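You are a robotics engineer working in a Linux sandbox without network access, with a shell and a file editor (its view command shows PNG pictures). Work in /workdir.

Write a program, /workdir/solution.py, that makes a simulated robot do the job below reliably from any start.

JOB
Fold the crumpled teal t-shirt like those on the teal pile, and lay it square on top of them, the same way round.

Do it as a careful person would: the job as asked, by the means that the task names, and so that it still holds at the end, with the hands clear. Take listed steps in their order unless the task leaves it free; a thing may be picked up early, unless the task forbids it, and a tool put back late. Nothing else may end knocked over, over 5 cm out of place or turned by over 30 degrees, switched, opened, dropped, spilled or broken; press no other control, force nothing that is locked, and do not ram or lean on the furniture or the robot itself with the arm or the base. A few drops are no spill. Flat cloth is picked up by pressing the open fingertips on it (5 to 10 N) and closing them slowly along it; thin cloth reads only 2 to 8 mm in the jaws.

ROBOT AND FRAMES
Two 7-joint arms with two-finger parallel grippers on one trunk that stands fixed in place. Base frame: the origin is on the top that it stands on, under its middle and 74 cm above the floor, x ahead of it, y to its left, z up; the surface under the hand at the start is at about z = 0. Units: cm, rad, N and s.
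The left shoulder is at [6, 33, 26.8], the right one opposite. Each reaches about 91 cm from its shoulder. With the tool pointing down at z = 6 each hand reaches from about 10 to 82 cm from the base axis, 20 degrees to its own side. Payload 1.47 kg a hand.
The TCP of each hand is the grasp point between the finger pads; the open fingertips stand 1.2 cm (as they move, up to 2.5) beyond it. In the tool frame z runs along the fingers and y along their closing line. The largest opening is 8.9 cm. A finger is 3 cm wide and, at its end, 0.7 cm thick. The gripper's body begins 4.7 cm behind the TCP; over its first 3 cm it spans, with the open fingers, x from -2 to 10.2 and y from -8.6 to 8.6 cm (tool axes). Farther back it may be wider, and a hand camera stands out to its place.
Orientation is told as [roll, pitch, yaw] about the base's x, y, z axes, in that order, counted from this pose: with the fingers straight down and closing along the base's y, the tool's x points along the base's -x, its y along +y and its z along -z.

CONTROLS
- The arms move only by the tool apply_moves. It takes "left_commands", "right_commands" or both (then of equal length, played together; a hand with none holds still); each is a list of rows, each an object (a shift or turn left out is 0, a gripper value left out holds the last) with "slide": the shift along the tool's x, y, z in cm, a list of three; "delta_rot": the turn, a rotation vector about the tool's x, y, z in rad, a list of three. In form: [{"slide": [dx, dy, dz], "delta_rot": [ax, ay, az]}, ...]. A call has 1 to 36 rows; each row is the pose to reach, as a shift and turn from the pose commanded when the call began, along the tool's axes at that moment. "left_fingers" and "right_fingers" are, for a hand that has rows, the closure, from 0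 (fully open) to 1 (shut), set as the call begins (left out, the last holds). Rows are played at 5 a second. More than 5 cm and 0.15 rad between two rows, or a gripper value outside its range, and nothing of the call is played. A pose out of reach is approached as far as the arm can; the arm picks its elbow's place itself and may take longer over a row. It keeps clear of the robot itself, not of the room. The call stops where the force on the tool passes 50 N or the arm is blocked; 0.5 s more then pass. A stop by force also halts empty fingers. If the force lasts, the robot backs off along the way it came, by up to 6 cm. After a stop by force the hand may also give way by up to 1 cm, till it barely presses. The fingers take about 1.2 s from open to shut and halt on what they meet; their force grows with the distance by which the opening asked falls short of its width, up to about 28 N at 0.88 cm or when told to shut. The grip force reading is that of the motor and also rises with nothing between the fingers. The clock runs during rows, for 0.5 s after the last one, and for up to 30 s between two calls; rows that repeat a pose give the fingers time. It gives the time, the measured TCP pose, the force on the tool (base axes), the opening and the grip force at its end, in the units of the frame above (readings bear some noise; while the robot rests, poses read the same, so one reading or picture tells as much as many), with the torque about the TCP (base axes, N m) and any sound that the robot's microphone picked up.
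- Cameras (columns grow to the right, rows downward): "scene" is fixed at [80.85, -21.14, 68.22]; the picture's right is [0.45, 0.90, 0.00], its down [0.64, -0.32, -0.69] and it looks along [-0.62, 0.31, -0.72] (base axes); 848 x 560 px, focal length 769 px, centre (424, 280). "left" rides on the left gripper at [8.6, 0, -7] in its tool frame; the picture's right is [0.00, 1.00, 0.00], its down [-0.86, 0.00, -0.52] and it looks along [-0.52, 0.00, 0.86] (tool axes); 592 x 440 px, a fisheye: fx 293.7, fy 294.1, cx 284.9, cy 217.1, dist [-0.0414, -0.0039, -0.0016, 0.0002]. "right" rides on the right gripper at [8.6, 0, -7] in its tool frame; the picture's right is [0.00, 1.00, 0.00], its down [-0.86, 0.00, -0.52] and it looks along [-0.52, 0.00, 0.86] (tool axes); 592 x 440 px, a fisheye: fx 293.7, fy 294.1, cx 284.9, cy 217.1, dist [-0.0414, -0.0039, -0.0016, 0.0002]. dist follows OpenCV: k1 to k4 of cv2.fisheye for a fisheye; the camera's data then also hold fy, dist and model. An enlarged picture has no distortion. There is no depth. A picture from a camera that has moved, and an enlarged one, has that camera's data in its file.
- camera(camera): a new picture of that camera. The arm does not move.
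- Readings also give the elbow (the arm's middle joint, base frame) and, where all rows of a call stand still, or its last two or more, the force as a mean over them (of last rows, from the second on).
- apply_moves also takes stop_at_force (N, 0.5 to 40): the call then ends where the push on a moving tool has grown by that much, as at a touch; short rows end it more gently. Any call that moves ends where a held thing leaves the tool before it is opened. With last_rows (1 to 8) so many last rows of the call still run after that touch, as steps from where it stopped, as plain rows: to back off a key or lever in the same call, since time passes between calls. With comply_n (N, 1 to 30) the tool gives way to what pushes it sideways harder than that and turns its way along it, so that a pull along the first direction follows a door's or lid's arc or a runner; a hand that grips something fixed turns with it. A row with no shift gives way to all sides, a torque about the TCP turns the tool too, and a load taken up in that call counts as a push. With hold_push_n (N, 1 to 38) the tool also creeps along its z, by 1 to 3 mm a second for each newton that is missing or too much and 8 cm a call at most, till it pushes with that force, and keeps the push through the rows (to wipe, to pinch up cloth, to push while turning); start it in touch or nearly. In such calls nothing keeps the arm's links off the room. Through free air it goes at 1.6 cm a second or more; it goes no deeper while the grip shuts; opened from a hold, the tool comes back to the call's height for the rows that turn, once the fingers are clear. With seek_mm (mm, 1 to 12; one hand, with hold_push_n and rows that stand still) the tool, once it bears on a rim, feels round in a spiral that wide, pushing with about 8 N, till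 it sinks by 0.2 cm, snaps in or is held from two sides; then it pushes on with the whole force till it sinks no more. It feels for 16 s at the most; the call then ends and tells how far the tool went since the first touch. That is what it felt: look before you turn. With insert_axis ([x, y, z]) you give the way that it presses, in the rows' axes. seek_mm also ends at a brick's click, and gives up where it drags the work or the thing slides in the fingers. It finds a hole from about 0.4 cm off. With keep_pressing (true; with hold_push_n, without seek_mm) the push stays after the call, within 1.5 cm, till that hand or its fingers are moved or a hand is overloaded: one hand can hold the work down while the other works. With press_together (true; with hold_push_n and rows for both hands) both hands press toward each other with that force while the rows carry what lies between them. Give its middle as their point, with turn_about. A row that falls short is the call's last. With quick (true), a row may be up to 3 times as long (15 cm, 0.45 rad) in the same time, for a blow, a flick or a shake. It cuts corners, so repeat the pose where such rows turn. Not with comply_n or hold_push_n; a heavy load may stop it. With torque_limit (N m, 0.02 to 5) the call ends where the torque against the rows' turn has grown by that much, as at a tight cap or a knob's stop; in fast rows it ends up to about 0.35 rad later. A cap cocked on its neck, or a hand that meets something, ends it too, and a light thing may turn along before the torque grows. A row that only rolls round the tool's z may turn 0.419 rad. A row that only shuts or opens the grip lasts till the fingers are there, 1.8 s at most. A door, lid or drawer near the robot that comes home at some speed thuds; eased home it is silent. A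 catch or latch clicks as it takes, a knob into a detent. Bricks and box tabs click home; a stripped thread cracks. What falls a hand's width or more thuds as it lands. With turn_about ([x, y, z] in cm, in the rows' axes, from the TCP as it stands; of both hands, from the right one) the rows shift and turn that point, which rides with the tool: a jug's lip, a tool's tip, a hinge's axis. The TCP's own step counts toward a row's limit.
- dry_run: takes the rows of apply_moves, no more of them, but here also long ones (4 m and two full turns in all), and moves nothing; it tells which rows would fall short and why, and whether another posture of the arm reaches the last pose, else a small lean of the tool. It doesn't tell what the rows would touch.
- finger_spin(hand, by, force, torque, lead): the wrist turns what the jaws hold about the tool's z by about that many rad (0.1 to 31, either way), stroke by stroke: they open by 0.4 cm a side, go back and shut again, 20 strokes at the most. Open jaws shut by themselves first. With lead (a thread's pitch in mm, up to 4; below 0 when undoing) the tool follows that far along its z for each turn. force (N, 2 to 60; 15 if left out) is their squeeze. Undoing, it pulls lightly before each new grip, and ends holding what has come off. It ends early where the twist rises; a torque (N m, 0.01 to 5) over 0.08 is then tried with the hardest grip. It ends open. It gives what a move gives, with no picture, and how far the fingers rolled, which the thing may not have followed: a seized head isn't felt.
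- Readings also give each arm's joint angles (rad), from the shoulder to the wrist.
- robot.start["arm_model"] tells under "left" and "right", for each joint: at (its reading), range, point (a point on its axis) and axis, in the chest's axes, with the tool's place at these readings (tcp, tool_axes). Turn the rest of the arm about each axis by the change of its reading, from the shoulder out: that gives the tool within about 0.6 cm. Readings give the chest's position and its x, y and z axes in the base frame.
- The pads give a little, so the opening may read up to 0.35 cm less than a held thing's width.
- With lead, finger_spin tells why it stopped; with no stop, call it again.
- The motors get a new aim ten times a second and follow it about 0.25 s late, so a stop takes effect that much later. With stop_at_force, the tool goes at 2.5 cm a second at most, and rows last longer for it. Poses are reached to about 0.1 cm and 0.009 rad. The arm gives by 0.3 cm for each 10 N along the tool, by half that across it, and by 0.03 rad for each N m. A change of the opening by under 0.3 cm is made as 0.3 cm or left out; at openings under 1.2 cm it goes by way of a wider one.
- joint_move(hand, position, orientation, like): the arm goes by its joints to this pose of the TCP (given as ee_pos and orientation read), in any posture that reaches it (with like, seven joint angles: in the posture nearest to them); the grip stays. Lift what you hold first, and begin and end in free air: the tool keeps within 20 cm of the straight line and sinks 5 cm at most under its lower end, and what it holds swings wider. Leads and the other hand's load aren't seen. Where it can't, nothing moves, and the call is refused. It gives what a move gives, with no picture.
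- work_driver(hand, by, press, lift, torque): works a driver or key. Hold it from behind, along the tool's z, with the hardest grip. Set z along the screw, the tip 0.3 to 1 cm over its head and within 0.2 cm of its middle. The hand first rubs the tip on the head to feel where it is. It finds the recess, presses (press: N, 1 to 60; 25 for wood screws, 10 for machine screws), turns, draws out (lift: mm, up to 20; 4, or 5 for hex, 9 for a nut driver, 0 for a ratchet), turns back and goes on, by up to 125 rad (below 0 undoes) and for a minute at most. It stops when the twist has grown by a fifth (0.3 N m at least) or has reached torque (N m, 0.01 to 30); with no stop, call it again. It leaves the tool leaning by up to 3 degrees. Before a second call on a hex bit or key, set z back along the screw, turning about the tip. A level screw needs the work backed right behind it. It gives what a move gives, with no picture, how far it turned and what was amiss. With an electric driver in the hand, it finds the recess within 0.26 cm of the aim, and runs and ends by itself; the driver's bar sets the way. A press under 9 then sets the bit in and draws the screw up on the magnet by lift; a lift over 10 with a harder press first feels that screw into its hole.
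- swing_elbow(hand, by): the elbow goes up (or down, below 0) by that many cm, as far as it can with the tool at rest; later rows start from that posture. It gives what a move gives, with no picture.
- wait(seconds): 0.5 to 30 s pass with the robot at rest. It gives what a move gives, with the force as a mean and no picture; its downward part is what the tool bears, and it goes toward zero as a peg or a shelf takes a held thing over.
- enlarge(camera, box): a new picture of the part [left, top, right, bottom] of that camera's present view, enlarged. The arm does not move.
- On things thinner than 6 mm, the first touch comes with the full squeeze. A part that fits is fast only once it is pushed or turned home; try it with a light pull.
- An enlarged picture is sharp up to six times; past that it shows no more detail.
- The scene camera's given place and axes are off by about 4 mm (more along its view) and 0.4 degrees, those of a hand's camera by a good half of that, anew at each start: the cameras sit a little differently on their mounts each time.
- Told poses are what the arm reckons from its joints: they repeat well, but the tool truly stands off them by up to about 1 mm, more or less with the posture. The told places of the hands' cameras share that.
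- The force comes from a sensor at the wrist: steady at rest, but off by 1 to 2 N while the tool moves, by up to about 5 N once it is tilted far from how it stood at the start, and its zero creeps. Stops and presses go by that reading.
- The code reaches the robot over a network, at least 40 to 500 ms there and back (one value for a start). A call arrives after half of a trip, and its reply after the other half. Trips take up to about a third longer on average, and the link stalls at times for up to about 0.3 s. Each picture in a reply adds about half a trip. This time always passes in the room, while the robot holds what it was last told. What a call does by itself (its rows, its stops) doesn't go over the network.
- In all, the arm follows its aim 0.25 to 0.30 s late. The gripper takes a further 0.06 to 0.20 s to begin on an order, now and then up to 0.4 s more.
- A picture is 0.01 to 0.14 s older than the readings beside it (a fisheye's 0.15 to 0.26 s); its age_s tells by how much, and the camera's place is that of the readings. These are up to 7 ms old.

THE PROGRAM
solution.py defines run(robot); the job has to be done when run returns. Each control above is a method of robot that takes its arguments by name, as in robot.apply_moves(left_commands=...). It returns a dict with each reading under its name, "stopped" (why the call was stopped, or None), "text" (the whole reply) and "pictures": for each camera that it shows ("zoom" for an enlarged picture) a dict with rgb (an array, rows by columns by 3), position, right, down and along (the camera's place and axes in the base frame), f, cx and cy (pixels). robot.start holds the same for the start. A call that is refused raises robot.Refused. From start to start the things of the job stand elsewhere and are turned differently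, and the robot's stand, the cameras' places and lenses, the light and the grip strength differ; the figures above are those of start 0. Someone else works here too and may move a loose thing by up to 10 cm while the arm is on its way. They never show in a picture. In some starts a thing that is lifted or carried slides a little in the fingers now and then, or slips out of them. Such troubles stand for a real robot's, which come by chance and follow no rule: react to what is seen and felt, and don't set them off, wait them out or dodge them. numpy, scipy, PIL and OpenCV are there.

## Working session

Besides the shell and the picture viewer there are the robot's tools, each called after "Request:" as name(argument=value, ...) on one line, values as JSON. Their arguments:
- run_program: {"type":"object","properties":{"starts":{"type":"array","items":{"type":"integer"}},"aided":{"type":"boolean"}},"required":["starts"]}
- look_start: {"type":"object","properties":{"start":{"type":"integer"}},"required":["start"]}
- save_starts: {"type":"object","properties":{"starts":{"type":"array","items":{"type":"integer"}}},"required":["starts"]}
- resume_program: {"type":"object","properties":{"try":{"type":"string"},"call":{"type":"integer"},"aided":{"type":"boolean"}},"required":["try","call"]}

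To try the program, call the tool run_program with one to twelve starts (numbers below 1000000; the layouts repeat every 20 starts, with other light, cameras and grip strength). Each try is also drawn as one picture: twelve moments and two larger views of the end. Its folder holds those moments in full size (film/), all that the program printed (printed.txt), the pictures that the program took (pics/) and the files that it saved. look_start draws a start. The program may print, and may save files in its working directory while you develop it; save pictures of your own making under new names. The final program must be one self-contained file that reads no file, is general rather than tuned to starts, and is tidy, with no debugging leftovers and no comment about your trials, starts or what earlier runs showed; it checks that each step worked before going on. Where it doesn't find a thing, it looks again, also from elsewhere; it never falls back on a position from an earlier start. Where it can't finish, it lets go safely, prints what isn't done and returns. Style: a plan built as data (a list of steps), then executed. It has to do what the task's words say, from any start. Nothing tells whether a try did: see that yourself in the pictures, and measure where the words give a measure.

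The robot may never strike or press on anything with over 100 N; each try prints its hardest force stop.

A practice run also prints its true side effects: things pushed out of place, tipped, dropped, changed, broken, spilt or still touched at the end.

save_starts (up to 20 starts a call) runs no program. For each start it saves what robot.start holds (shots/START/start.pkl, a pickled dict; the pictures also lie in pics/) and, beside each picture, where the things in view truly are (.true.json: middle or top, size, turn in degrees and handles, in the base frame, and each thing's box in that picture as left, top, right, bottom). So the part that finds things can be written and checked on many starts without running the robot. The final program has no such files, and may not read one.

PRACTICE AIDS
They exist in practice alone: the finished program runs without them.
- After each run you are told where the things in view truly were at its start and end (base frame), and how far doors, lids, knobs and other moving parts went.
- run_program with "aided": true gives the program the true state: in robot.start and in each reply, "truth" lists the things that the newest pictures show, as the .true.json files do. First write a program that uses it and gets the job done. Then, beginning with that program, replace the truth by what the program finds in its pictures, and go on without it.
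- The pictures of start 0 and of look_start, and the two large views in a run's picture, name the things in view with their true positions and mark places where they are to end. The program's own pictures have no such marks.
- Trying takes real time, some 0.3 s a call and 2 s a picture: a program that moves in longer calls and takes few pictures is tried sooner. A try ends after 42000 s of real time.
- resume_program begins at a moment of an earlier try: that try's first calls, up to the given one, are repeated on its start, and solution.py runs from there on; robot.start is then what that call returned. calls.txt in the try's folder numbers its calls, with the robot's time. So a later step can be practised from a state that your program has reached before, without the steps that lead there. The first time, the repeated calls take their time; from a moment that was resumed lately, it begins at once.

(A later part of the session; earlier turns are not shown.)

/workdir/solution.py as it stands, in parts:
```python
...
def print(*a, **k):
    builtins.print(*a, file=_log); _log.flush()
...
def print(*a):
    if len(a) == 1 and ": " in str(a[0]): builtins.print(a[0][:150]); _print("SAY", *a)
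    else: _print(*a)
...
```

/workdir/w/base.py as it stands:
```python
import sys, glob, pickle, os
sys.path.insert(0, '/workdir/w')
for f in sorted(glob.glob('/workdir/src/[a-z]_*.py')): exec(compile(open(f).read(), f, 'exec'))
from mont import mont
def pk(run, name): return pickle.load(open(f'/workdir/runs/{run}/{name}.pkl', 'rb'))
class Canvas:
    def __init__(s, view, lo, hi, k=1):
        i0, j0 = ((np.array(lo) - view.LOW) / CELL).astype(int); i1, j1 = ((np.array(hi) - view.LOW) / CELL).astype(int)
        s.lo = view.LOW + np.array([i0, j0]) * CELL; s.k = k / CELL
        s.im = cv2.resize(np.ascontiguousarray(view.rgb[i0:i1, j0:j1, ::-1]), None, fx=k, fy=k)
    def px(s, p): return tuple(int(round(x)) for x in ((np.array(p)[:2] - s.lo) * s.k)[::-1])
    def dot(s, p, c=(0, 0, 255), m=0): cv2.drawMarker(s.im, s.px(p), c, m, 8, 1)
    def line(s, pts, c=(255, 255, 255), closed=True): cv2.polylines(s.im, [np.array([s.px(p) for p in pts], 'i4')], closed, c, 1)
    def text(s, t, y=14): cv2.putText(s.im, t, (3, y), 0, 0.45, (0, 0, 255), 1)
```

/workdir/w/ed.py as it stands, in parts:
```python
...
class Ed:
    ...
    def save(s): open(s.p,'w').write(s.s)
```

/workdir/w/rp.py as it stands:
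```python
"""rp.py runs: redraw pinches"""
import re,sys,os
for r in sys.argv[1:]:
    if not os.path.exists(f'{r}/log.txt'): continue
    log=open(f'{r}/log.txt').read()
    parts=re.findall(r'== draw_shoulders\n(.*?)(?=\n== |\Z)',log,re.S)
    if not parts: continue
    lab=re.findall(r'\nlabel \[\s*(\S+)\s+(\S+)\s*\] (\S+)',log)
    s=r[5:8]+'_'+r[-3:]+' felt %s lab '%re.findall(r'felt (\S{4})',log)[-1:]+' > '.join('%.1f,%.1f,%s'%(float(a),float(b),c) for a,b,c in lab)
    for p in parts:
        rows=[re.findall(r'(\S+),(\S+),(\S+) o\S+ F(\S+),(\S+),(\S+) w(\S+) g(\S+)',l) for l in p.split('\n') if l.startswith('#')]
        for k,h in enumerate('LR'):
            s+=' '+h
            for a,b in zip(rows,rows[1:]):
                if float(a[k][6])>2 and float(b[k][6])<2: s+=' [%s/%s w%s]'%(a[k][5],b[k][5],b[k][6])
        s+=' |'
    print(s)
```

View /workdir/w/o.jpg

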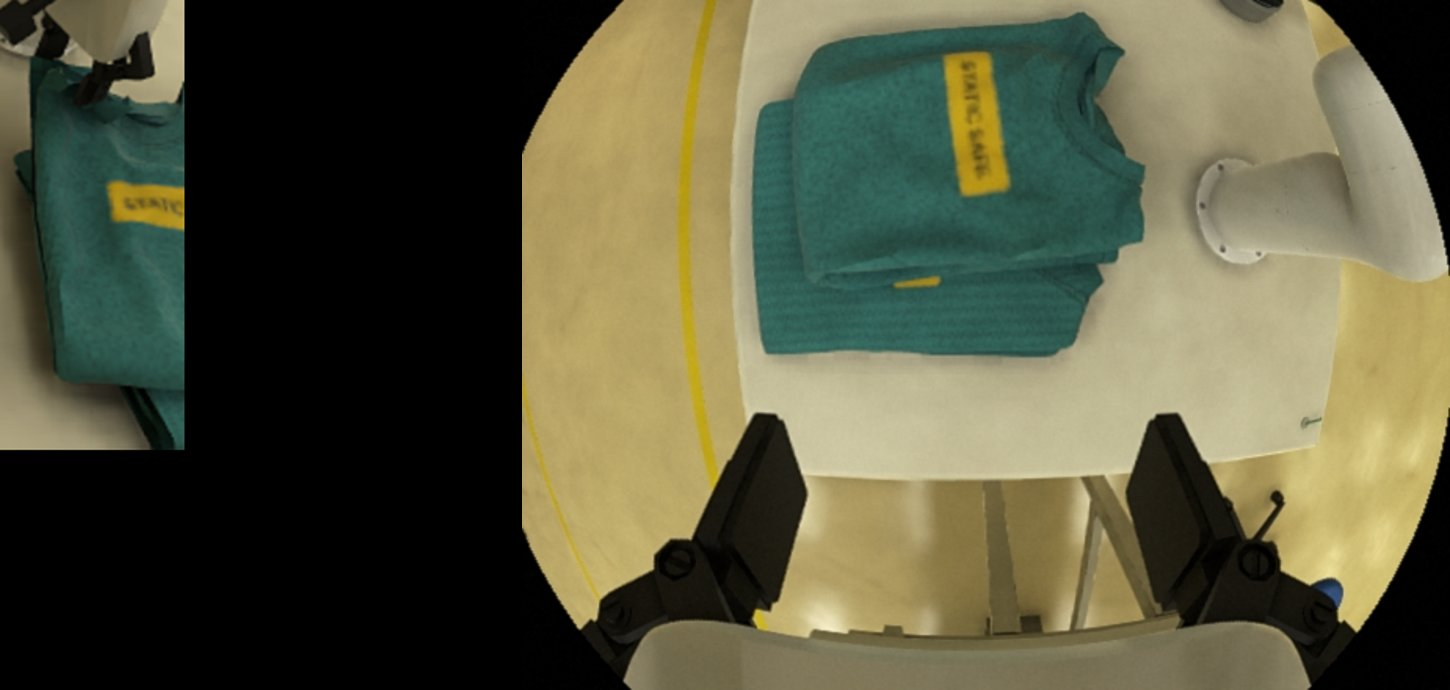

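```bash
cd /workdir; cat w/pre.py; diff runs/103_start360/solution.py <(cat src/[a-z]_*.py | grep -v '# dev$'); cat runs/103_*/printed.txt; K=[0] python3 w/pre.py runs/104_start{373,374,376,378,379,380,382,383,384,386}
```

```text
"""pre.py runs: collar end of the packet at each look after the lay-down"""
exec(open('/workdir/w/base.py').read())
from vis import load
ims=[]
for r in sys.argv[1:]:
    c=np.array({1:(42,35),4:(47,50),7:(47,35),8:(42,50),16:(42,50),19:(42,50),11:(42,45),12:(37,45),18:(47,50)}.get(int(r.split('start')[1])%20,(47,45)),float)
    fs=sorted(glob.glob(f'{r}/pics/*.png')); last=max(i for i,f in enumerate(fs) if 'right' in f); fs=fs[last+1:]; fs=fs[len(fs)%2:]
    for k in eval(os.environ.get('K','[0,-2]')):
        p=load(fs[k]); g=cells((-21,-18),(5,18),0.1); im=cv2.remap(p['rgb'],*project(p,np.dstack([c+g,np.interp(g[...,0],[-17,-10,0],[4.3,5.5,5.8])])),cv2.INTER_CUBIC)
        im=np.ascontiguousarray(np.clip(im*(np.array([65,145,130])/np.median(im[colours(im)[0]],0)),0,255).astype('u1')[...,::-1])
        for a in (-15,-10,-5,0): cv2.line(im,(0,(a+21)*10),(12,(a+21)*10),(0,0,255),1); cv2.line(im,(348,(a+21)*10),(360,(a+21)*10),(0,0,255),1)
        cv2.putText(im,r[-3:]+' %d'%k,(4,14),0,0.5,(0,0,255),1); ims.append(im)
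mont(ims,'/workdir/w/o.jpg',4,260)
793d792
<                     save_pics("pile%03d" % self.arms.robot.n, pics)  # dev
806d804
<                 save_pics("look%03d" % self.arms.robot.n, pics)  # dev
814d811
<         tell(self.flat)  # dev
838c835
<     job.bench = Frame(pile.frame.place(min(a + 43.5, pile.length / 2 - 12), min(b + 26, -pile.width / 2 - 5.5)),
---
>     job.bench = Frame(pile.frame.place(min(a + 43.5, pile.length / 2 - 12), min(b + 27.5, -pile.width / 2 - 5.5)),
840d836
<     print("pile", pile.frame, pile.length, pile.width, pile.top, "bench", job.bench)  # dev
848d843
<     print("felt", job.height)  # dev
864d858
<     print("cuff", heap.cuff, crest, height, "hem", heap.hem)  # dev
897d890
<     print("span", job.arms.span())  # dev
954d946
<     save_pics("mid%03d" % job.arms.robot.n, pics)  # dev
964d955
<     print("collar at", near, far, job.crease)  # dev
1021c1012
<               "right": (corner + 1.2, flat.ends(corner + 2)[0] + 2.5)}
---
>               "right": (corner + 1.2, flat.ends(corner + 2)[0] + 2.8 + 2 * job.attempt)}
1023d1013
<     print("near", places, "width", job.width)  # dev
1042d1031
<     print("cuff", cuff, "side", -job.width)  # dev
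1070d1058
<     print("carry", carry); job.carry = carry  # dev
1167d1154
<     tell_packet(job)  # dev
1174d1160
<     print("dragged %.1f" % dragged)  # dev
1219d1204
<                     print("==", part.__name__)  # dev
1260,1359d1244
<     print("end ")  # dev
< # ---- development harness
< import os, re, time, builtins, json
< START = int((re.findall(r"start(\d+)", os.getcwd()) or [0])[0])
< _log = open("log.txt", "a")
< def print(*a, **k):
<     builtins.print(*a, file=_log); _log.flush()
< class Spy:
<     def __init__(s, r): s.r = r; s.start = r.start; s.Refused = r.Refused; s.t0 = time.time(); s.n = 0; s.truth = {}; s.note(r.start)
<     def note(s, l):
<         for t in l.get("truth") or []: s.truth.setdefault(t["name"], {}); s.truth[t["name"]][t["centre"][2] > 2.5 if "folded" in t["name"] else 0] = t
<     def __getattr__(s, name):
<         def call(**k):
<             l = getattr(s.r, name)(**k); s.n += 1; s.note(l)
<             if name in ("apply_moves", "joint_move", "wait", "swing_elbow"):
<                 extra = [x for x in l["text"].split("\n") if not x.startswith(("t:", "left_", "right_", "chest", "left joints", "right joints"))]
<                 f = lambda v, n=1: ",".join(f"{x:.{n}f}" for x in v)
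<                 print(f"#{s.n} t={l['t']:.0f} {name[:5]}", " | ".join(
<                     f"{f(l[h+'_ee_pos'])} o{f(l[h+'_orientation'],2)} F{f(l[h+'_ft_force'])} w{l[h+'_gripper_width']} g{l[h+'_grip_force']:.0f} j{f(l[h+'_joint angles'])} e{f(l[h+'_elbow'],0)}" for h in HANDS), *[e[:260] for e in extra])
<             return l
<         return call
< def truth(robot, tag=""):
<     t = robot.truth.get("teal t-shirt", {}).get(0); p = robot.truth.get("folded teal t-shirt", {}).get(True)
<     if t: print("   TRUTH", tag, t["own_corners"], "neck", t["neck"], "open", t["lies_open"], "top", t["top_z"], "pile", p and (p["centre"], p["yaw"]), "box", t["corners"], t["centre"])
< def save_pics(name, pics):
<     import pickle; pickle.dump(pics, open(name + ".pkl", "wb"))
< def vary():
<     pass
< _print = print
< def print(*a):
<     if len(a) == 1 and ": " in str(a[0]): builtins.print(a[0][:150]); _print("SAY", *a)
<     else: _print(*a)
< def tell(flat):
<     print("flat", flat.frame, "len %.1f" % flat.length, "med %.1f" % (flat.top - np.median([flat.ends(a)[0] for a in range(-20, -2)])), "collar", flat.neck(), flat.collar(), "sides", [np.round(flat.sides(b), 1).tolist() for b in np.arange(-6, flat.end, -9)])
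< def tell_packet(job):
<     lab = job.packet.label
<     print("label", job.pile.frame.local(lab.origin) - job.pile.frame.local(job.pile.label.origin), "%.1f" % np.degrees(heading(lab.u) - heading(job.pile.frame.u)), "abs", job.pile.frame.local(lab.origin))
<     truth(job.arms.robot, "packet")
< class Shot:
<     def do(self, arms):
<         pic = getattr(arms, "sc", None) or arms.robot.camera(camera="scene")["pictures"]["scene"]
<         arms.sc = pic
<         u, v = project(pic, xyz(CENTRE + (-8, 0), 6))
<         u = min(u, 848 - 125)
<         arms.robot.enlarge(camera="scene", box=np.clip([u - 125, v - 90, u + 125, v + 90], 0, [848, 560] * 2).astype(int).tolist())
<         truth(arms.robot, "shot")
< shot = lambda job: [Shot()]
< def stroke(job, b=9, tilt=0.2, path=((6.5, 8), (6, 2.6), (0, 2.1), (-6, 1.8), (-6, 9))):
<     frame = Frame(job.pile.frame.place(job.pile.length / 2 - LET_GO, 0), job.pile.frame.u)
<     ways = {hand: [tips_at(hand, xyz(frame.place(a, side * b), job.height + h), astride(hand, frame.u, tilt)) for a, h in path] for hand, side in SIDE.items()}
<     return [Approach({h: w[0] for h, w in ways.items()}, 0), Move({h: w[1:] for h, w in ways.items()}, step=2)]
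< LAY = {1: (42, 35), 4: (47, 50), 7: (47, 35), 8: (42, 50), 16: (42, 50), 19: (42, 50), 11: (42, 45), 12: (37, 45), 18: (47, 50)}
< def resume(job):
<     global CENTRE
<     c = np.array(LAY.get(START % 20, (47, 45)), float); CENTRE = c
<     job.pile = Pile(Frame(c + (0.4, 0), BASE.u), 35.3, 28.2, 3.5, Frame(c + (0.8, 0), BASE.u)); job.bench = Frame(np.array([min(43.5, c[0] + 6), min(c[1] - 19.4, 26)]), BASE.u)
<     job.arms.holding = set(HANDS); job.height = 3.71
< real_run = run
< def run(robot):
<     np.set_printoptions(precision=2, suppress=True, legacy="1.25")
<     if robot.start["t"] > 1:
<         PLAN[:] = [Stage("x", [resume] + PARTS, attempts=1)] + PLAN[len(PLAN) - LAST:]
<     real_run(Spy(robot))
< def cams(job):
<     for h in HANDS: job.arms.robot.enlarge(camera=h, box=[130, 170, 440, 400])
<     truth(job.arms.robot, "cams")
< def up(dz, opening=None):
<     def f(job):
<         a = job.arms; a.move({h: [(a.pose(h)[0] + dz * UP, a.pose(h)[1])] for h in HANDS}, opening, step=2, rest=2)
<     return f
< def lshot(job):
<     arms = job.arms; pic = getattr(arms, "sc", None) or arms.robot.camera(camera="scene")["pictures"]["scene"]; arms.sc = pic
<     arms.robot.enlarge(camera="scene", box=[608, 20, 848, 200])
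< def sweep(path, step=2, opening=None):
<     def f(job):
<         tips = {h: job.arms.tips(h) for h in HANDS}
<         if not hasattr(job, "lg"):
<             line = unit((tips["left"] - tips["right"])[:2]); job.lg = Frame((tips["left"] + tips["right"])[:2] / 2, -left_of(line))
<         frame = job.lg; job.arms.holding = set()
<         job.arms.move({hand: [tips_at(hand, xyz(frame.place(a, b * side), job.height + z), astride(hand, frame.u, tilt))
<                               for a, b, z, tilt in path] for hand, side in SIDE.items()}, opening, step=step)
<     return f
< def rel(o): return lambda job: [Release(opening=o, rise=False)]
< def fake(job):
<     global LET_GO
<     c = CENTRE; LET_GO = 24.3
<     job.packet = Pile(job.pile.frame, 35, 28, 6, Frame(c + (3.8, -0.7), BASE.u))
< def left_only(job):
<     steps = draw_shoulders(job)
<     for d in (steps[0].poses, steps[1].spots, steps[2].ways): del d["right"]
<     steps[2].ways["left"] = [(p + (2, 0, 0), r) for p, r in steps[2].ways["left"]]
<     return steps
< PARTS, LAST = [], 0
< class RCam:
<     def do(self, arms):
<         for h in HANDS: arms.robot.enlarge(camera=h, box=[130, 170, 440, 400])
< def tcb(job):
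<     a, b = tip_collar_back(job)
<     return [a, RCam(), b, Shot()]
< PLAN[-2].parts[3] = tcb
fold the near side in: a move was stopped: stopped in row 2 (right hand): the force on the tool changed by as much as was asked; the commanded pose no
fold the near side in: a move was stopped: stopped in row 2 (right hand): the force on the tool changed by as much as was asked; the commanded pose no
Gave up: a move was stopped: stopped in row 2 (right hand): the force on the tool changed by as much as was asked; the commanded pose now lies on the 
Traceback (most recent call last):
  File "solution.py", line 1322, in run
    real_run(Spy(robot))
    ~~~~~~~~^^^^^^^^^^^^
  File "solution.py", line 1255, in run
    stage.do(job)
    ~~~~~~~~^^^^^
  File "solution.py", line 1221, in do
    step.do(job.arms)
    ~~~~~~~^^^^^^^^^^
  File "solution.py", line 1302, in do
    u, v = project(pic, xyz(CENTRE + (-8, 0), 6))
                            ^^^^^^
NameError: name 'CENTRE' is not defined
Traceback (most recent call last):
  File "solution.py", line 1322, in run
    real_run(Spy(robot))
    ~~~~~~~~^^^^^^^^^^^^
  File "solution.py", line 1255, in run
    stage.do(job)
    ~~~~~~~~^^^^^
  File "solution.py", line 1221, in do
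    step.do(job.arms)
    ~~~~~~~^^^^^^^^^^
  File "solution.py", line 1302, in do
    u, v = project(pic, xyz(CENTRE + (-8, 0), 6))
                            ^^^^^^
NameError: name 'CENTRE' is not defined
Traceback (most recent call last):
  File "solution.py", line 1322, in run
    real_run(Spy(robot))
    ~~~~~~~~^^^^^^^^^^^^
  File "solution.py", line 1255, in run
    stage.do(job)
    ~~~~~~~~^^^^^
  File "solution.py", line 1221, in do
    step.do(job.arms)
    ~~~~~~~^^^^^^^^^^
  File "solution.py", line 1302, in do
    u, v = project(pic, xyz(CENTRE + (-8, 0), 6))
                            ^^^^^^
NameError: name 'CENTRE' is not defined
Traceback (most recent call last):
  File "solution.py", line 1322, in run
    real_run(Spy(robot))
    ~~~~~~~~^^^^^^^^^^^^
  File "solution.py", line 1255, in run
    stage.do(job)
    ~~~~~~~~^^^^^
  File "solution.py", line 1221, in do
    step.do(job.arms)
    ~~~~~~~^^^^^^^^^^
  File "solution.py", line 1302, in do
    u, v = project(pic, xyz(CENTRE + (-8, 0), 6))
                            ^^^^^^
NameError: name 'CENTRE' is not defined
Traceback (most recent call last):
  File "solution.py", line 1322, in run
    real_run(Spy(robot))
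    ~~~~~~~~^^^^^^^^^^^^
  File "solution.py", line 1255, in run
    stage.do(job)
    ~~~~~~~~^^^^^
  File "solution.py", line 1221, in do
    step.do(job.arms)
    ~~~~~~~^^^^^^^^^^
  File "solution.py", line 1302, in do
    u, v = project(pic, xyz(CENTRE + (-8, 0), 6))
                            ^^^^^^
NameError: name 'CENTRE' is not defined
hang it smooth: the hem is curled
Traceback (most recent call last):
  File "solution.py", line 1322, in run
    real_run(Spy(robot))
    ~~~~~~~~^^^^^^^^^^^^
  File "solution.py", line 1255, in run
    stage.do(job)
    ~~~~~~~~^^^^^
  File "solution.py", line 1221, in do
    step.do(job.arms)
    ~~~~~~~^^^^^^^^^^
  File "solution.py", line 1302, in do
    u, v = project(pic, xyz(CENTRE + (-8, 0), 6))
                            ^^^^^^
NameError: name 'CENTRE' is not defined
Traceback (most recent call last):
  File "solution.py", line 1322, in run
    real_run(Spy(robot))
    ~~~~~~~~^^^^^^^^^^^^
  File "solution.py", line 1255, in run
    stage.do(job)
    ~~~~~~~~^^^^^
  File "solution.py", line 1221, in do
    step.do(job.arms)
    ~~~~~~~^^^^^^^^^^
  File "solution.py", line 1302, in do
    u, v = project(pic, xyz(CENTRE + (-8, 0), 6))
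                            ^^^^^^
NameError: name 'CENTRE' is not defined
Traceback (most recent call last):
  File "solution.py", line 1322, in run
    real_run(Spy(robot))
    ~~~~~~~~^^^^^^^^^^^^
  File "solution.py", line 1255, in run
    stage.do(job)
    ~~~~~~~~^^^^^
  File "solution.py", line 1221, in do
    step.do(job.arms)
    ~~~~~~~^^^^^^^^^^
  File "solution.py", line 1302, in do
    u, v = project(pic, xyz(CENTRE + (-8, 0), 6))
                            ^^^^^^
NameError: name 'CENTRE' is not defined
Traceback (most recent call last):
  File "solution.py", line 1322, in run
    real_run(Spy(robot))
    ~~~~~~~~^^^^^^^^^^^^
  File "solution.py", line 1255, in run
    stage.do(job)
    ~~~~~~~~^^^^^
  File "solution.py", line 1221, in do
    step.do(job.arms)
    ~~~~~~~^^^^^^^^^^
  File "solution.py", line 1302, in do
    u, v = project(pic, xyz(CENTRE + (-8, 0), 6))
                            ^^^^^^
NameError: name 'CENTRE' is not defined
Traceback (most recent call last):
  File "solution.py", line 1322, in run
    real_run(Spy(robot))
    ~~~~~~~~^^^^^^^^^^^^
  File "solution.py", line 1255, in run
    stage.do(job)
    ~~~~~~~~^^^^^
  File "solution.py", line 1221, in do
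    step.do(job.arms)
    ~~~~~~~^^^^^^^^^^
  File "solution.py", line 1302, in do
    u, v = project(pic, xyz(CENTRE + (-8, 0), 6))
                            ^^^^^^
NameError: name 'CENTRE' is not defined
hang it smooth: the hem is curled
Traceback (most recent call last):
  File "solution.py", line 1322, in run
    real_run(Spy(robot))
    ~~~~~~~~^^^^^^^^^^^^
  File "solution.py", line 1255, in run
    stage.do(job)
    ~~~~~~~~^^^^^
  File "solution.py", line 1221, in do
    step.do(job.arms)
    ~~~~~~~^^^^^^^^^^
  File "solution.py", line 1302, in do
    u, v = project(pic, xyz(CENTRE + (-8, 0), 6))
                            ^^^^^^
NameError: name 'CENTRE' is not defined
```

View /workdir/w/o.jpg

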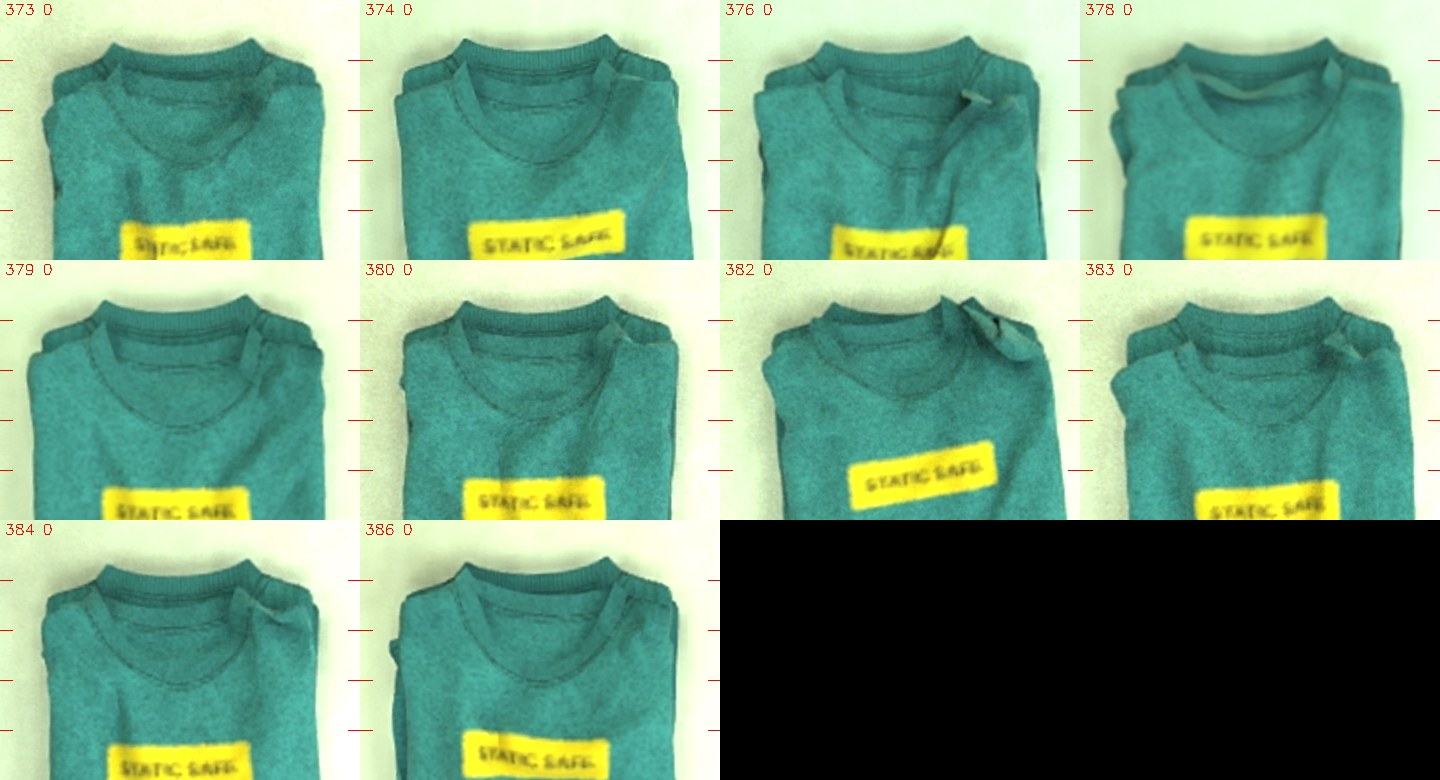

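```bash
cd /workdir; cat > w/rq.py <<'E'
import re,sys,os,numpy as np
for r in sys.argv[1:]:
    if not os.path.exists(f'{r}/log.txt'): continue
    log=open(f'{r}/log.txt').read(); sol=open(f'{r}/solution.py').read()
    parts=re.findall(r'== draw_shoulders\n(.*?)(?=\n== |\Z)',log,re.S)
    if not parts: continue
    lg=float(re.search(r'LET_GO = (\S+)',sol)[1])
    lab=re.findall(r'\nlabel \[.*?\] (\S+) abs \[\s*(\S+)\s+(\S+)\s*\]',log)
    if not lab: continue
    dr=float(re.search(r'dragged (\S+)',log)[1]); dr=dr if dr>0.6 else 0
    ang,a,b=map(float,lab[0]); a+=dr
    s=r[5:8]+'_'+r[-3:]+' (%4.1f,%4.1f,%5.1f)'%(a,b,ang)+'>(%4.1f,%4.1f,%5.1f) dr%.1f'%(float(lab[-1][1]),float(lab[-1][2]),float(lab[-1][0]),dr)
    rows=[re.findall(r'(\S+),(\S+),(\S+) o(\S+) F(\S+),(\S+),(\S+) w(\S+) g(\S+)',l) for l in parts[0].split('\n') if l.startswith('#')]
    for k,(h,sd) in enumerate((('L',1),('R',-1))):
        level=a-sd*11.7*np.sin(np.radians(ang)); bite=min(level-13.3,17.7-lg-3.1)
        s+=' %s %4.1f'%(h,bite-level+13.3)
        for p,q in zip(rows,rows[1:]):
            if float(p[k][7])>2 and float(q[k][7])<2: s+=' [%s w%s%s]'%(q[k][6],q[k][7],' o'+q[k][3][:-5] if k else '')
    print(s)
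E
python3 w/rq.py runs/089_* runs/091_* runs/104_* | grep -v _381 | cut -c1-200
```

```text
Traceback (most recent call last):
  File "/workdir/w/rq.py", line 7, in <module>
    lg=float(re.search(r'LET_GO = (\S+)',sol)[1])
             ~~~~~~~~~~~~~~~~~~~~~~~~~~~~~~~~^^^
TypeError: 'NoneType' object is not subscriptable
```

```bash
cd /workdir; python3 w/rq.py runs/091_* runs/104_* | grep -v _381 | cut -c1-220; grep -n -A22 '^def draw_shoulders' runs/089_start300/solution.py; python3 w/rp.py runs/089_* | cut -c1-200
```

```text
091_328 ( 4.2,-0.2,  0.9)>(-0.7,-0.1,  2.7) dr0.0 L -0.6 [3.3 w0.4] R -1.0 [3.0 w0.23 o-0.15,-0.17]
091_329 ( 3.9,-0.1, -0.6)>(-0.0,-0.2, -0.6) dr0.0 L -0.7 [2.7 w0.23] R -0.4 [2.2 w0.23 o-0.14,-0.03]
091_330 ( 2.3,-1.6, -1.4)>(-0.9,-1.1,  0.2) dr0.0 L  0.0 [5.1 w0.27] R  0.0 [3.9 w0.33 o-0.15,0.02]
091_331 ( 2.8,-0.2, -0.7)>(-0.8,-0.4,  0.2) dr0.0 L  0.0 [3.0 w0.23] R  0.0 [1.2 w0.29 o-0.15,0.03]
091_332 ( 3.6, 0.5, -2.6)>(-0.1, 0.6,  3.1) dr0.0 L -0.7 [4.2 w0.24] R  0.0 [6.8 w0.24 o-0.11,0.01]
091_333 ( 3.5, 0.1,  3.1)>( 0.4,-0.1,  2.2) dr0.0 L  0.0 [0.8 w0.2] R -0.8 [2.1 w0.24 o-0.14,-0.03]
091_334 ( 4.1,-0.6, -7.8)>(-0.7,-0.5, -2.3) dr0.0 L -2.3 [0.1 w0.0] [-0.1 w0.0] [0.6 w0.0] [3.7 w0.21] R  0.0 [4.3 w0.21 o-0.15,0.00]
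091_336 ( 2.5,-1.2,  0.9)>(-0.8,-1.3,  0.4) dr0.0 L  0.0 [3.2 w0.36] R  0.0 [3.0 w0.23 o-0.14,-0.13]
091_338 ( 3.8,-0.3, -0.3)>(-0.4, 0.1,  1.1) dr0.0 L -0.5 [2.9 w0.32] R -0.3 [3.9 w0.19 o-0.14,-0.25]
091_339 ( 3.6,-1.1,  0.6)>(-0.4,-0.2,  1.2) dr0.0 L -0.0 [4.0 w0.28] R -0.3 [1.5 w0.2 o-0.14,-0.15]
091_341 ( 3.1,-0.4, -1.5)>(-0.5,-0.6,  0.6) dr0.0 L  0.0 [9.0 w0.23] R  0.0 [2.4 w0.2 o-0.14,0.03]
091_344 ( 4.1,-1.9, -2.7)>(-0.3,-0.7,  0.2) dr0.0 L -1.3 [2.8 w0.24] R -0.2 [2.7 w0.21 o-0.15,-0.19]
104_373 ( 3.0, 0.1,  1.5)>( 3.6, 0.7,  3.1) dr0.0 L -0.3 [3.4 w0.23] R -0.9 [2.9 w0.0 o-0.15,-0.04] [3.5 w0.0 o-0.15,-0.03] [4.3 w0.0 o-0.15,-0.05] [3.2 w0.0 o-0.14,-0.05]
104_374 ( 2.5, 1.1,  6.2)>(-1.6,-0.4, -0.5) dr0.0 L  0.0 [2.4 w0.16] R -1.4 [-0.2 w0.0 o-0.15,-0.03] [0.6 w0.0 o-0.15,-0.03] [2.8 w0.26 o-0.14,-0.04]
104_376 ( 3.2, 0.0, -0.2)>(-0.0,-0.2, -1.8) dr0.0 L -0.9 [3.3 w0.0] [5.7 w0.2] R -0.8 [2.7 w0.2 o-0.15,-0.15]
104_378 ( 2.4,-0.2,  0.2)>(-0.8,-0.3,  0.3) dr0.0 L  0.0 [4.7 w0.25] R  0.0 [3.6 w0.28 o-0.14,-0.20]
104_379 ( 3.7,-0.2,  0.4)>(-0.2,-0.2,  1.0) dr0.0 L -1.2 [3.3 w0.24] R -1.3 [1.2 w0.0 o-0.14,-0.13] [1.6 w0.08 o-0.15,-0.15]
104_380 ( 2.6,-0.3,  0.1)>(-0.7,-0.2,  1.0) dr0.0 L -0.2 [1.0 w0.28] R -0.2 [3.5 w0.32 o-0.14,0.01]
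104_382 ( 0.2, 1.6, 10.3)>(-1.2, 0.3,  8.1) dr0.0 L  0.0 [0.0 w0.0] [0.2 w0.0] [3.4 w0.33] R  0.0 [-0.1 w0.0 o-0.15,-0.07] [2.9 w0.4 o-0.14,-0.07]
104_383 ( 3.2, 0.4,  3.3)>(-0.8, 0.0, -4.3) dr0.0 L -0.2 [7.9 w0.23] R -1.5 [0.7 w0.0 o-0.15,-0.03] [0.7 w0.0 o-0.15,-0.03] [1.5 w0.0 o-0.15,-0.06] [2.6 w0.0 o-0.14,-0.05]
104_384 ( 2.9,-0.2,  0.8)>(-0.7,-0.1,  1.8) dr0.0 L -0.3 [2.1 w0.32] R -0.7 [3.7 w0.36 o-0.15,-0.24]
104_386 ( 2.0,-0.6, -3.9)>( 0.4,-0.5, -2.7) dr0.0 L -0.4 [3.3 w0.24] R  0.0 [1.0 w0.31 o-0.14,0.03]
1114:def draw_shoulders(job):
1115-    """Take the shoulders alone and draw them back till the print lies over the pile's; the fold rolls up to the pile's end."""
1116-    frame, u = job.pile.frame, job.pile.frame.u
1117-    hem = job.pile.length / 2 - P["stop"] - P["clear"]
1118-    spots, ways = {}, {}
1119-    for hand, side in SIDE.items():
1120-        label = frame.local(job.packet.label.place(0, side * 11.5))[0]
1121-        bite = min(label - P["bite"], hem)
1122-        start, end = frame.place(bite, side * 11.5), frame.place(bite - label + P["label"], side * 11.7)
1123-        spots[hand] = start - 2.4 * u, astride(hand, u, 0.15)
1124-        path = [(start, 4, 0.15)] + [(end + P["ahead"] * h ** 2 * u, h, P["tilt2"]) for h in np.linspace(P["lift"], P["let"], 4)]
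1125-        ways[hand] = [tips_at(hand, xyz(place, job.height + z), astride(hand, u, tilt)) for place, z, tilt in path]
1126-    return [Approach({hand: tips_at(hand, xyz(place, 22), axes) for hand, (place, axes) in spots.items()}, 4.8),
1127-            Pinch(spots, 4.8, job.height + P["over"], deeper=0.05, inward=2 * u, rake=True), Move(ways, step=2), Release(opening=5.5)]
1128-
1129-
1130-def see_packet(job):
1131-    job.arms.move({"right": [(xyz(job.bench.place(-5, -20), 30), astride("right", job.pile.frame.u, 0))]})
1132-    job.packet = job.see_pile(job.pile)
1133-    lab = job.packet.label
1134-    print("label", job.pile.frame.local(lab.origin) - job.pile.frame.local(job.pile.label.origin), "%.1f" % np.degrees(heading(lab.u) - heading(job.pile.frame.u)))
1135-    truth(job.arms.robot, "packet")
1136-
089_300 felt [] lab 2.2,-1.1,-0.3 > -0.1,-1.3,-0.5 L [0.2/2.1 w0.24] R [0.1/2.0 w0.2] |
089_302 felt ['3.72'] lab 2.4,-0.7,-1.1 > -0.8,-0.8,1.3 L [2.1/5.3 w0.27] R [0.2/0.8 w0.2] |
089_303 felt ['3.64'] lab 2.9,0.2,2.4 > -1.0,-0.1,2.3 L [1.4/3.3 w0.31] R [0.8/3.1 w0.23] |
089_306 felt ['3.69'] lab 2.8,0.2,-1.7 > -1.5,0.3,-0.4 L [1.1/9.0 w0.44] R [1.4/4.9 w0.4] |
089_308 felt ['3.72'] lab 3.7,-0.7,-1.3 > -1.4,-1.1,0.9 L [0.7/4.1 w0.33] R [0.6/2.9 w0.23] |
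089_309 felt ['3.69'] lab 1.6,-1.3,-1.6 > -0.4,-1.6,1.9 L [0.4/0.7 w0.24] R [0.7/2.8 w0.33] |
089_310 felt ['3.76'] lab 2.2,-2.2,-10.5 > -1.1,-2.8,-2.9 > -1.4,-3.0,-6.4 L [0.3/0.8 w0.29] R [-0.2/1.8 w0.21] | L [0.5/0.5 w0.21] R [0.0/-0.3 w0.0] [-0.2/-0.4 w0.0] [-0.1/-0.1 w0.0] [-0.2/2.4 w0.23]
089_312 felt ['3.70'] lab 3.5,-1.1,-3.0 > -1.3,-1.6,-0.9 L [0.6/5.1 w0.24] R [2.3/7.1 w0.24] |
089_313 felt ['3.73'] lab 3.0,-1.8,-6.2 > -1.4,-0.9,0.5 L [1.2/4.9 w0.24] R [0.4/1.2 w0.27] |
089_315 felt ['3.69'] lab 3.1,-0.8,0.0 > -0.9,-0.5,0.9 L [0.7/4.3 w0.33] R [1.2/4.8 w0.24] |
089_321 felt ['3.70'] lab 2.6,-1.8,-0.9 > -0.8,-2.6,-0.4 > -1.2,-2.8,0.2 L [2.0/9.8 w0.2] R [1.3/3.6 w0.36] | L [1.5/6.1 w0.0] [0.7/5.0 w0.0] [2.7/7.8 w0.36] R [0.0/-0.1 w0.32] |
089_327 felt ['3.70'] lab 3.1,-1.0,-2.2 > -1.2,-1.0,-1.2 L [0.9/5.1 w0.24] R [1.2/2.9 w0.19] |
```

```bash
cd /workdir; python3 - <<'E'
from PIL import Image, ImageDraw
import glob,re
rs=[r for r in sorted(glob.glob('runs/103_start*')) if '359' not in r]
W,H=260,193
o=Image.new('RGB',(W*6,H*6))
for i,r in enumerate(rs):
    z=sorted(glob.glob(r+'/pics/*zoom*.png'))[-2:]
    ims=[Image.open(f).convert('RGB').resize((W,H)) for f in z]
    ims.append(Image.open(r+'/film.png').convert('RGB').crop((700,600,1230,1000)).resize((W,H)))
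    for k,im in enumerate(ims): o.paste(im,((i%2*3+k)*W,i//2*H))
    ImageDraw.Draw(o).text((i%2*3*W+3,i//2*H+3),r[-3:],fill='red')
o.save('w/o.jpg',quality=85)
E
for r in runs/103_start3{60,61,62,63,64,66,67,68,70,71,72} runs/104_start3{73,74,76,78,79,80,81,82,83,84,86} runs/091_start3{34,28,29,30} runs/089_start3{10,13}; do echo -n "${r:5:3}_${r: -3} "; sed -n '/== gather_shoulders/,/== see_packet/p' $r/log.txt | grep '^#' | tail -n +5 | sed -E 's/.* F[-0-9.]+,[-0-9.]+,([-0-9.]+) w([0-9.]+) g([0-9]+).* F[-0-9.]+,[-0-9.]+,([-0-9.]+) w([0-9.]+) g([0-9]+).*/\1 \2 \3 \4 \5 \6/' | awk 'NR==1{printf "down %4.1f %4.1f | ",$1,$4} NR==3{printf "shut F %4.1f %4.1f w %.2f %.2f | ",$1,$4,$2,$5} NR==7{printf "laid w %.2f %.2f g %d %d",$2,$5,$3,$6} END{print ""}'; done
```

```text
103_360 down  4.8  2.8 | shut F  9.2  6.8 w 0.79 0.92 | laid w 0.76 0.79 g 19 23
103_361 down  4.6  2.7 | shut F 14.9  9.7 w 1.01 1.13 | laid w 0.89 0.91 g 21 19
103_362 down  2.6  3.3 | shut F  9.1  6.8 w 0.84 0.84 | laid w 0.72 0.76 g 22 23
103_363 down  0.4  1.8 | shut F  5.6  5.3 w 0.75 0.82 | laid w 0.71 0.71 g 16 24
103_364 down  2.5  2.8 | shut F  6.2  8.4 w 0.80 0.80 | laid w 0.72 0.64 g 23 16
103_366 down  2.3  2.6 | shut F  5.4  5.4 w 0.79 0.92 | laid w 0.76 0.73 g 25 23
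103_367 down  2.8  0.3 | shut F  5.7  4.3 w 0.76 0.63 | laid w 0.71 0.57 g 21 28
103_368 down  5.0  2.8 | shut F  6.1  3.9 w 0.80 0.95 | laid w 0.76 0.80 g 23 21
103_370 down  3.3  3.7 | shut F  5.9  8.1 w 0.73 0.88 | laid w 0.64 0.77 g 20 23
103_371 down  0.5  2.2 | shut F  6.5  6.9 w 0.87 0.84 | laid w 0.81 0.72 g 25 24
103_372 down  2.9  4.0 | shut F  8.1  8.6 w 0.84 0.81 | laid w 0.76 0.73 g 26 24
104_373 down  0.9  2.0 | shut F  5.4  5.9 w 0.71 0.85 | laid w 0.69 0.76 g 20 25
104_374 down  1.1  1.5 | shut F  3.0  4.1 w 0.64 0.64 | laid w 0.48 0.51 g 20 21
104_376 down  2.1  2.2 | shut F  5.3  6.1 w 0.72 0.72 | laid w 0.68 0.64 g 24 23
104_378 down  4.2  1.7 | shut F 10.6  5.5 w 0.84 0.99 | laid w 0.71 0.81 g 25 19
104_379 down  3.4  2.6 | shut F  8.7  6.4 w 0.76 0.84 | laid w 0.68 0.72 g 22 19
104_380 down  3.0  0.4 | shut F  9.9  4.2 w 0.88 0.76 | laid w 0.80 0.52 g 25 27
104_381 down  5.2  2.9 | shut F  9.0  9.0 w 0.92 0.99 | laid w 0.88 0.84 g 26 22
104_382 down  7.0  3.2 | shut F 12.9  6.6 w 1.25 0.75 | laid w 1.12 0.68 g 23 20
104_383 down  4.6  3.1 | shut F  9.6  5.9 w 0.97 0.66 | laid w 0.86 0.62 g 25 21
104_384 down  1.1  4.1 | shut F  5.1  8.0 w 0.68 0.80 | laid w 0.65 0.68 g 21 24
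104_386 down  1.6  1.9 | shut F  7.4  3.0 w 0.72 0.89 | laid w 0.67 0.77 g 19 26
091_334 down  2.1  4.1 | shut F  8.5 10.7 w 0.72 1.05 | laid w 0.60 0.87 g 18 24
091_328 down  4.6  2.1 | shut F  4.3  4.3 w 0.76 0.72 | laid w 0.68 0.65 g 19 15
091_329 down  3.3  4.0 | shut F  8.9  7.9 w 0.88 0.85 | laid w 0.68 0.76 g 24 23
091_330 down  0.8  4.1 | shut F  8.1  9.6 w 0.81 1.08 | laid w 0.72 0.84 g 21 18
089_310 
089_313 
```

View /workdir/w/o.jpg

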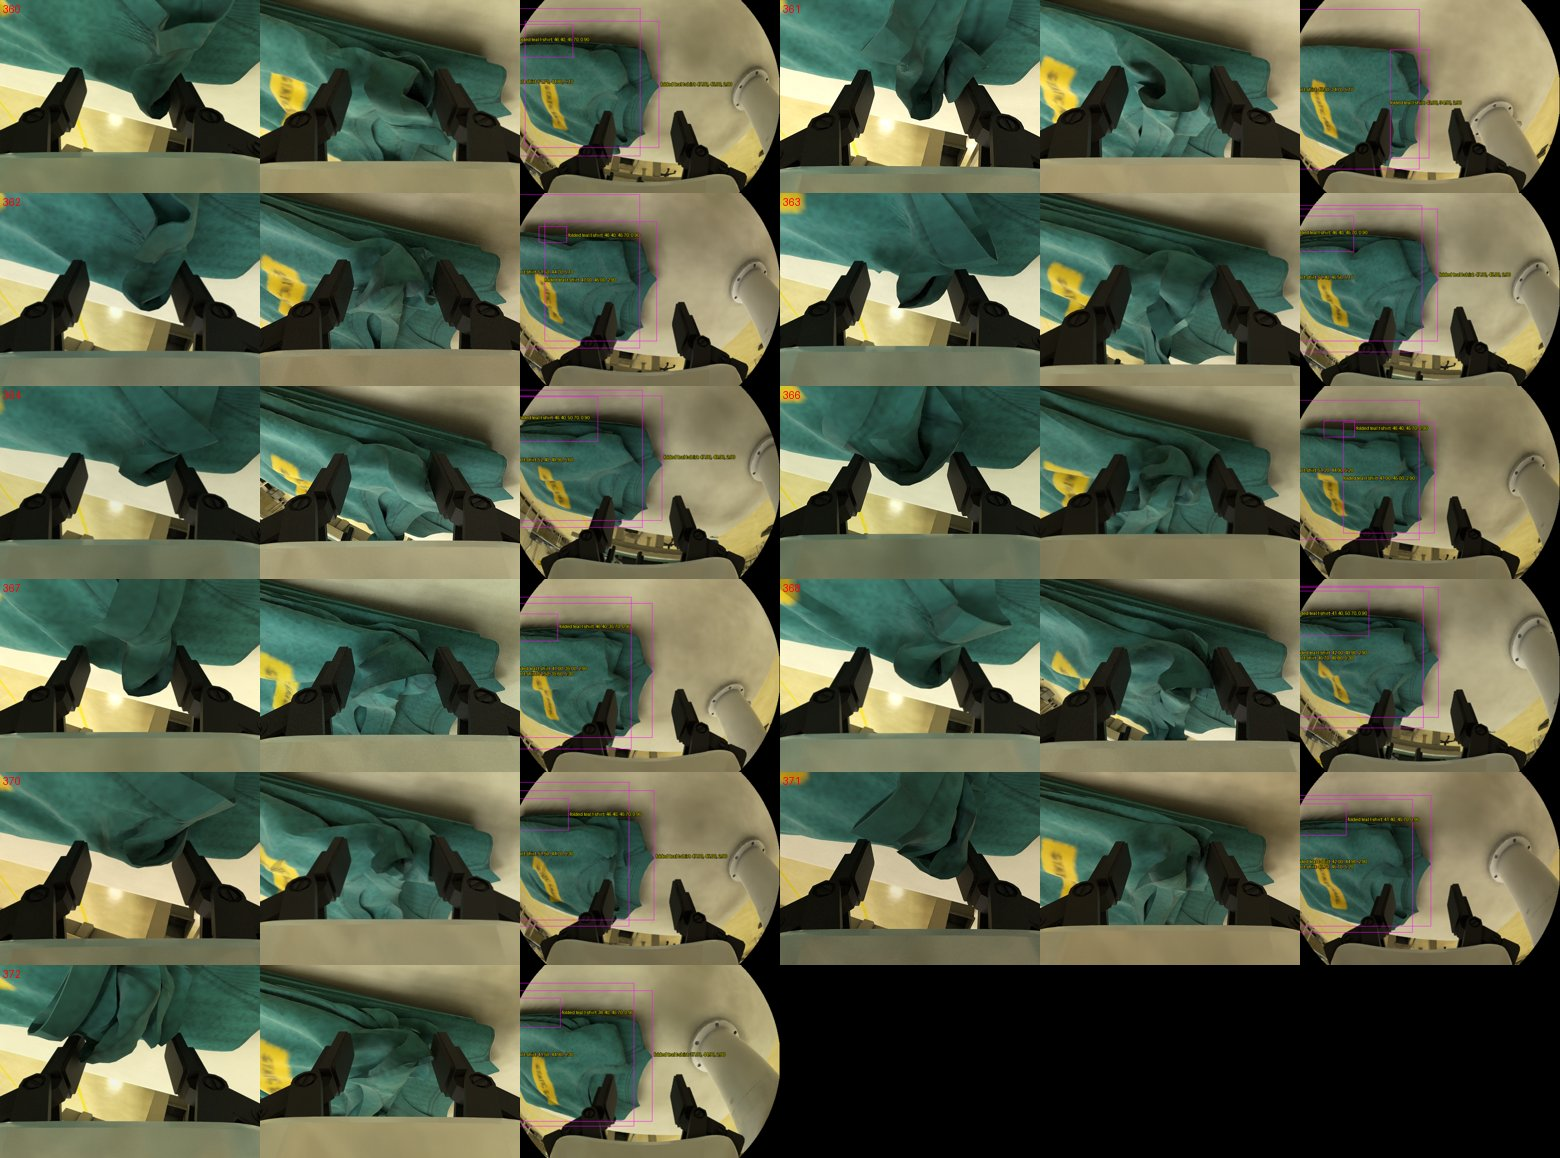

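```bash
cd /workdir; nproc; for r in runs/09[3-9]_* runs/10[0-2]_*; do echo "$r: $(grep '^PARTS' $r/solution.py | tail -1 | cut -c1-330)"; grep -E '^label' $r/log.txt | tr '\n' ' '; echo; done; cat w/ex.py
```

```text
2
runs/093_start354: PARTS, LAST = [shot, tip_collar_back, shot, stroke, shot, see_packet, follow_pile], 1

runs/094_start354: PARTS, LAST = [lambda job: [Release(opening=6)], shot, stroke, shot, see_packet], 0

runs/095_start354: PARTS, LAST = [cams, lambda job: [Release(opening=5, rise=False)], cams, up(5), cams, up(0.1, 8.9), cams], 0

runs/096_start354: PARTS, LAST = [tip_collar_back, see_packet, shot, lambda job: stroke(job, 9, 0.3, ((6.5, 8), (6, 2.8), (-1, 2.5), (-6, 2.0), (-6, 9))), shot, see_packet], 0
label [2.03 0.25] 0.9 abs [2.43 0.25] label [-4.23 -0.81] -21.6 abs [-3.83 -0.81] 
runs/097_start351: PARTS, LAST = [sweep([(0, 11.7, 2.8, 0.35)]), shot, rel(5), shot, cams, sweep([(0, HALF_GRIP, 4.2, 0.2), (0, 10.5, 3.6, 0.15), (-3.7, 10.5, 3.2, 0.05)]), shot, sweep([(-7.1, 10.5, 2.6, 0), (-8, 10.5, 9, 0)]), shot, see_packet], 0
label [ 0.2  -0.75] -5.4 abs [ 0.6  -0.75] 
runs/098_start351: PARTS, LAST = [sweep([(0, 11.7, 2.8, 0.35)]), rel(5), sweep([(0, HALF_GRIP, 4.2, 0.2), (0, 10.5, 3.6, 0.15), (-3.7, 10.5, 3.2, 0.05), (-7.1, 10.5, 2.6, 0), (-8, 10.5, 9, 0)]), shot, sweep([(4.5, 9.5, 9, 0.2), (4.5, 9.5, 3.7, 0.2), (-3, 9.5, 3.2, 0.1)], opening=0), shot, sweep([(-9.5, 9.5, 2.6, 0), (-10, 9.5, 9, 0)]), shot, see_p
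label [-4.54 -1.45] -21.3 abs [-4.14 -1.45] 
runs/099_start351: PARTS, LAST = [sweep([(0, 11.7, 2.8, 0.35)]), rel(5), sweep([(0, HALF_GRIP, 4.2, 0.2), (0, 10.5, 3.6, 0.15), (-3.7, 10.5, 3.2, 0.05), (-7.1, 10.5, 2.6, 0), (-8, 10.5, 9, 0)]), sweep([(6, 9.5, 9, 0.2), (6, 9.5, 4, 0.2), (-1.5, 9.5, 3.4, 0.1)], opening=3), shot, sweep([(-7, 9.5, 3, 0), (-8, 9.5, 9, 0)]), shot, see_packet], 0
label [-4.27 -1.31] -17.3 abs [-3.87 -1.31] 
runs/100_start351: PARTS, LAST = [sweep([(0, 11.7, 2.8, 0.35)]), rel(5), sweep([(0, HALF_GRIP, 4.2, 0.2), (0, 10.5, 3.6, 0.15), (-3.7, 10.5, 3.2, 0.05), (-7.1, 10.5, 2.6, 0), (-8, 10.5, 9, 0)]), sweep([(6, 9.5, 9, 0.2), (6, 9.5, 4, 0.2), (-1, 9.5, 3.6, 0.1), (-3.5, 9.5, 4.8, 0.1), (-5, 9.5, 9, 0.1)], opening=3), shot, see_packet], 0
label [-2.74 -4.19] -12.9 abs [-2.34 -4.19] 
runs/101_start351: PARTS, LAST = [sweep([(0, 11.7, 2.8, 0.35)]), rel(4), sweep([(-0.3, HALF_GRIP, 2.3, 0.05), (-3, HALF_GRIP, 2.1, 0)]), shot, sweep([(-5.5, 11.3, 2.2, 0)]), shot, sweep([(-7.1, 11, 3.2, 0), (-8, 10.5, 9, 0)]), shot, see_packet], 0
label [-4.21 -3.93] -8.1 abs [-3.81 -3.93] 
runs/102_start351: PARTS, LAST = [sweep([(0, 11.7, 2.8, 0.35)]), rel(5.5), sweep([(0, HALF_GRIP, 4.2, 0.2), (0, 10.5, 3.6, 0.15), (-3.9, 10.5, 3.2, 0.05), (-7.3, 10.5, 2.6, 0), (-8, 10.5, 9, 0), (-8, 13, 14, 0)]), shot, fake, left_only, see_packet], 0
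label [-1.05  0.32] 10.0 abs [-0.65  0.32] 
"""ex.py runs: shots + top views of an experiment"""
exec(open('/workdir/w/base.py').read())
from vis import load
import re
ims=[]
for r in sys.argv[1:]:
    c=np.array({1:(42,35),4:(47,50),7:(47,35),8:(42,50),16:(42,50),19:(42,50),11:(42,45),12:(37,45),18:(47,50)}.get(int(r.split('start')[1])%20,(47,45)),float)
    for l in open(r+'/log.txt'):
        m=re.search(r'TRUTH (\S+) (\[.*?\]\]) neck (\[.*?\]) open \S+ top (\S+) pile \((\[.*?\]), (\S+)\) box (\[.*\]\])',l)
        if m:
            co,neck,top,pc,yaw,box=map(eval,m.groups()[1:]); co=np.array(co); box=np.array(box)[:,:2]-c
            print(r[5:],m[1],'hem',(co[:2,:2]-c).round(1).tolist(),'neck',(np.array(neck)-(*c,0)).round(1),'top',top,'pile',(pc[:2]-c).round(1),'box',box.min(0).round(1),box.max(0).round(1))
        elif l.startswith(('label','SAY','dragged')): print('    ',l.strip()[:120])
    for f in sorted(glob.glob(r+'/pics/*zoom.png')):
        im=cv2.imread(f); im=cv2.resize(np.clip(im*1.4,0,255).astype('u1'),(400,300),interpolation=cv2.INTER_AREA); cv2.putText(im,r[5:]+' '+os.path.basename(f)[:3],(5,14),0,0.5,(0,0,255),1); ims.append(im)
    for f in sorted(glob.glob(r+'/pile*.pkl')):
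        ps=pickle.load(open(f,'rb')); g=cells((-23,-19),(23,19),0.125); xy=c+g
        Z=np.interp(g[...,0],[-17,-10,0,17],[4.6,5.5,5.8,6.0])
        L=[cv2.remap(p['rgb'],*project(p,np.dstack([xy,Z])),cv2.INTER_CUBIC) for p in ps]
        im=np.where(g[...,:1]<0,L[0],L[-1]); teal=colours(im)[0]
        im=np.ascontiguousarray(np.clip(im*(np.array([65,145,130])/np.median(im[teal],0)),0,255).astype('u1')[...,::-1])
        for e,col in ((0,(255,255,255)),(2.5,(0,0,255))):
            cv2.rectangle(im,(int((19-14-e)*8),int((23-17.2-e)*8)),(int((19+14+e)*8),int((23+17.8+e)*8)),col,1)
        ims.append(im)
mont(ims,'/workdir/w/o.jpg',int(os.environ.get('N',4)),300)
```

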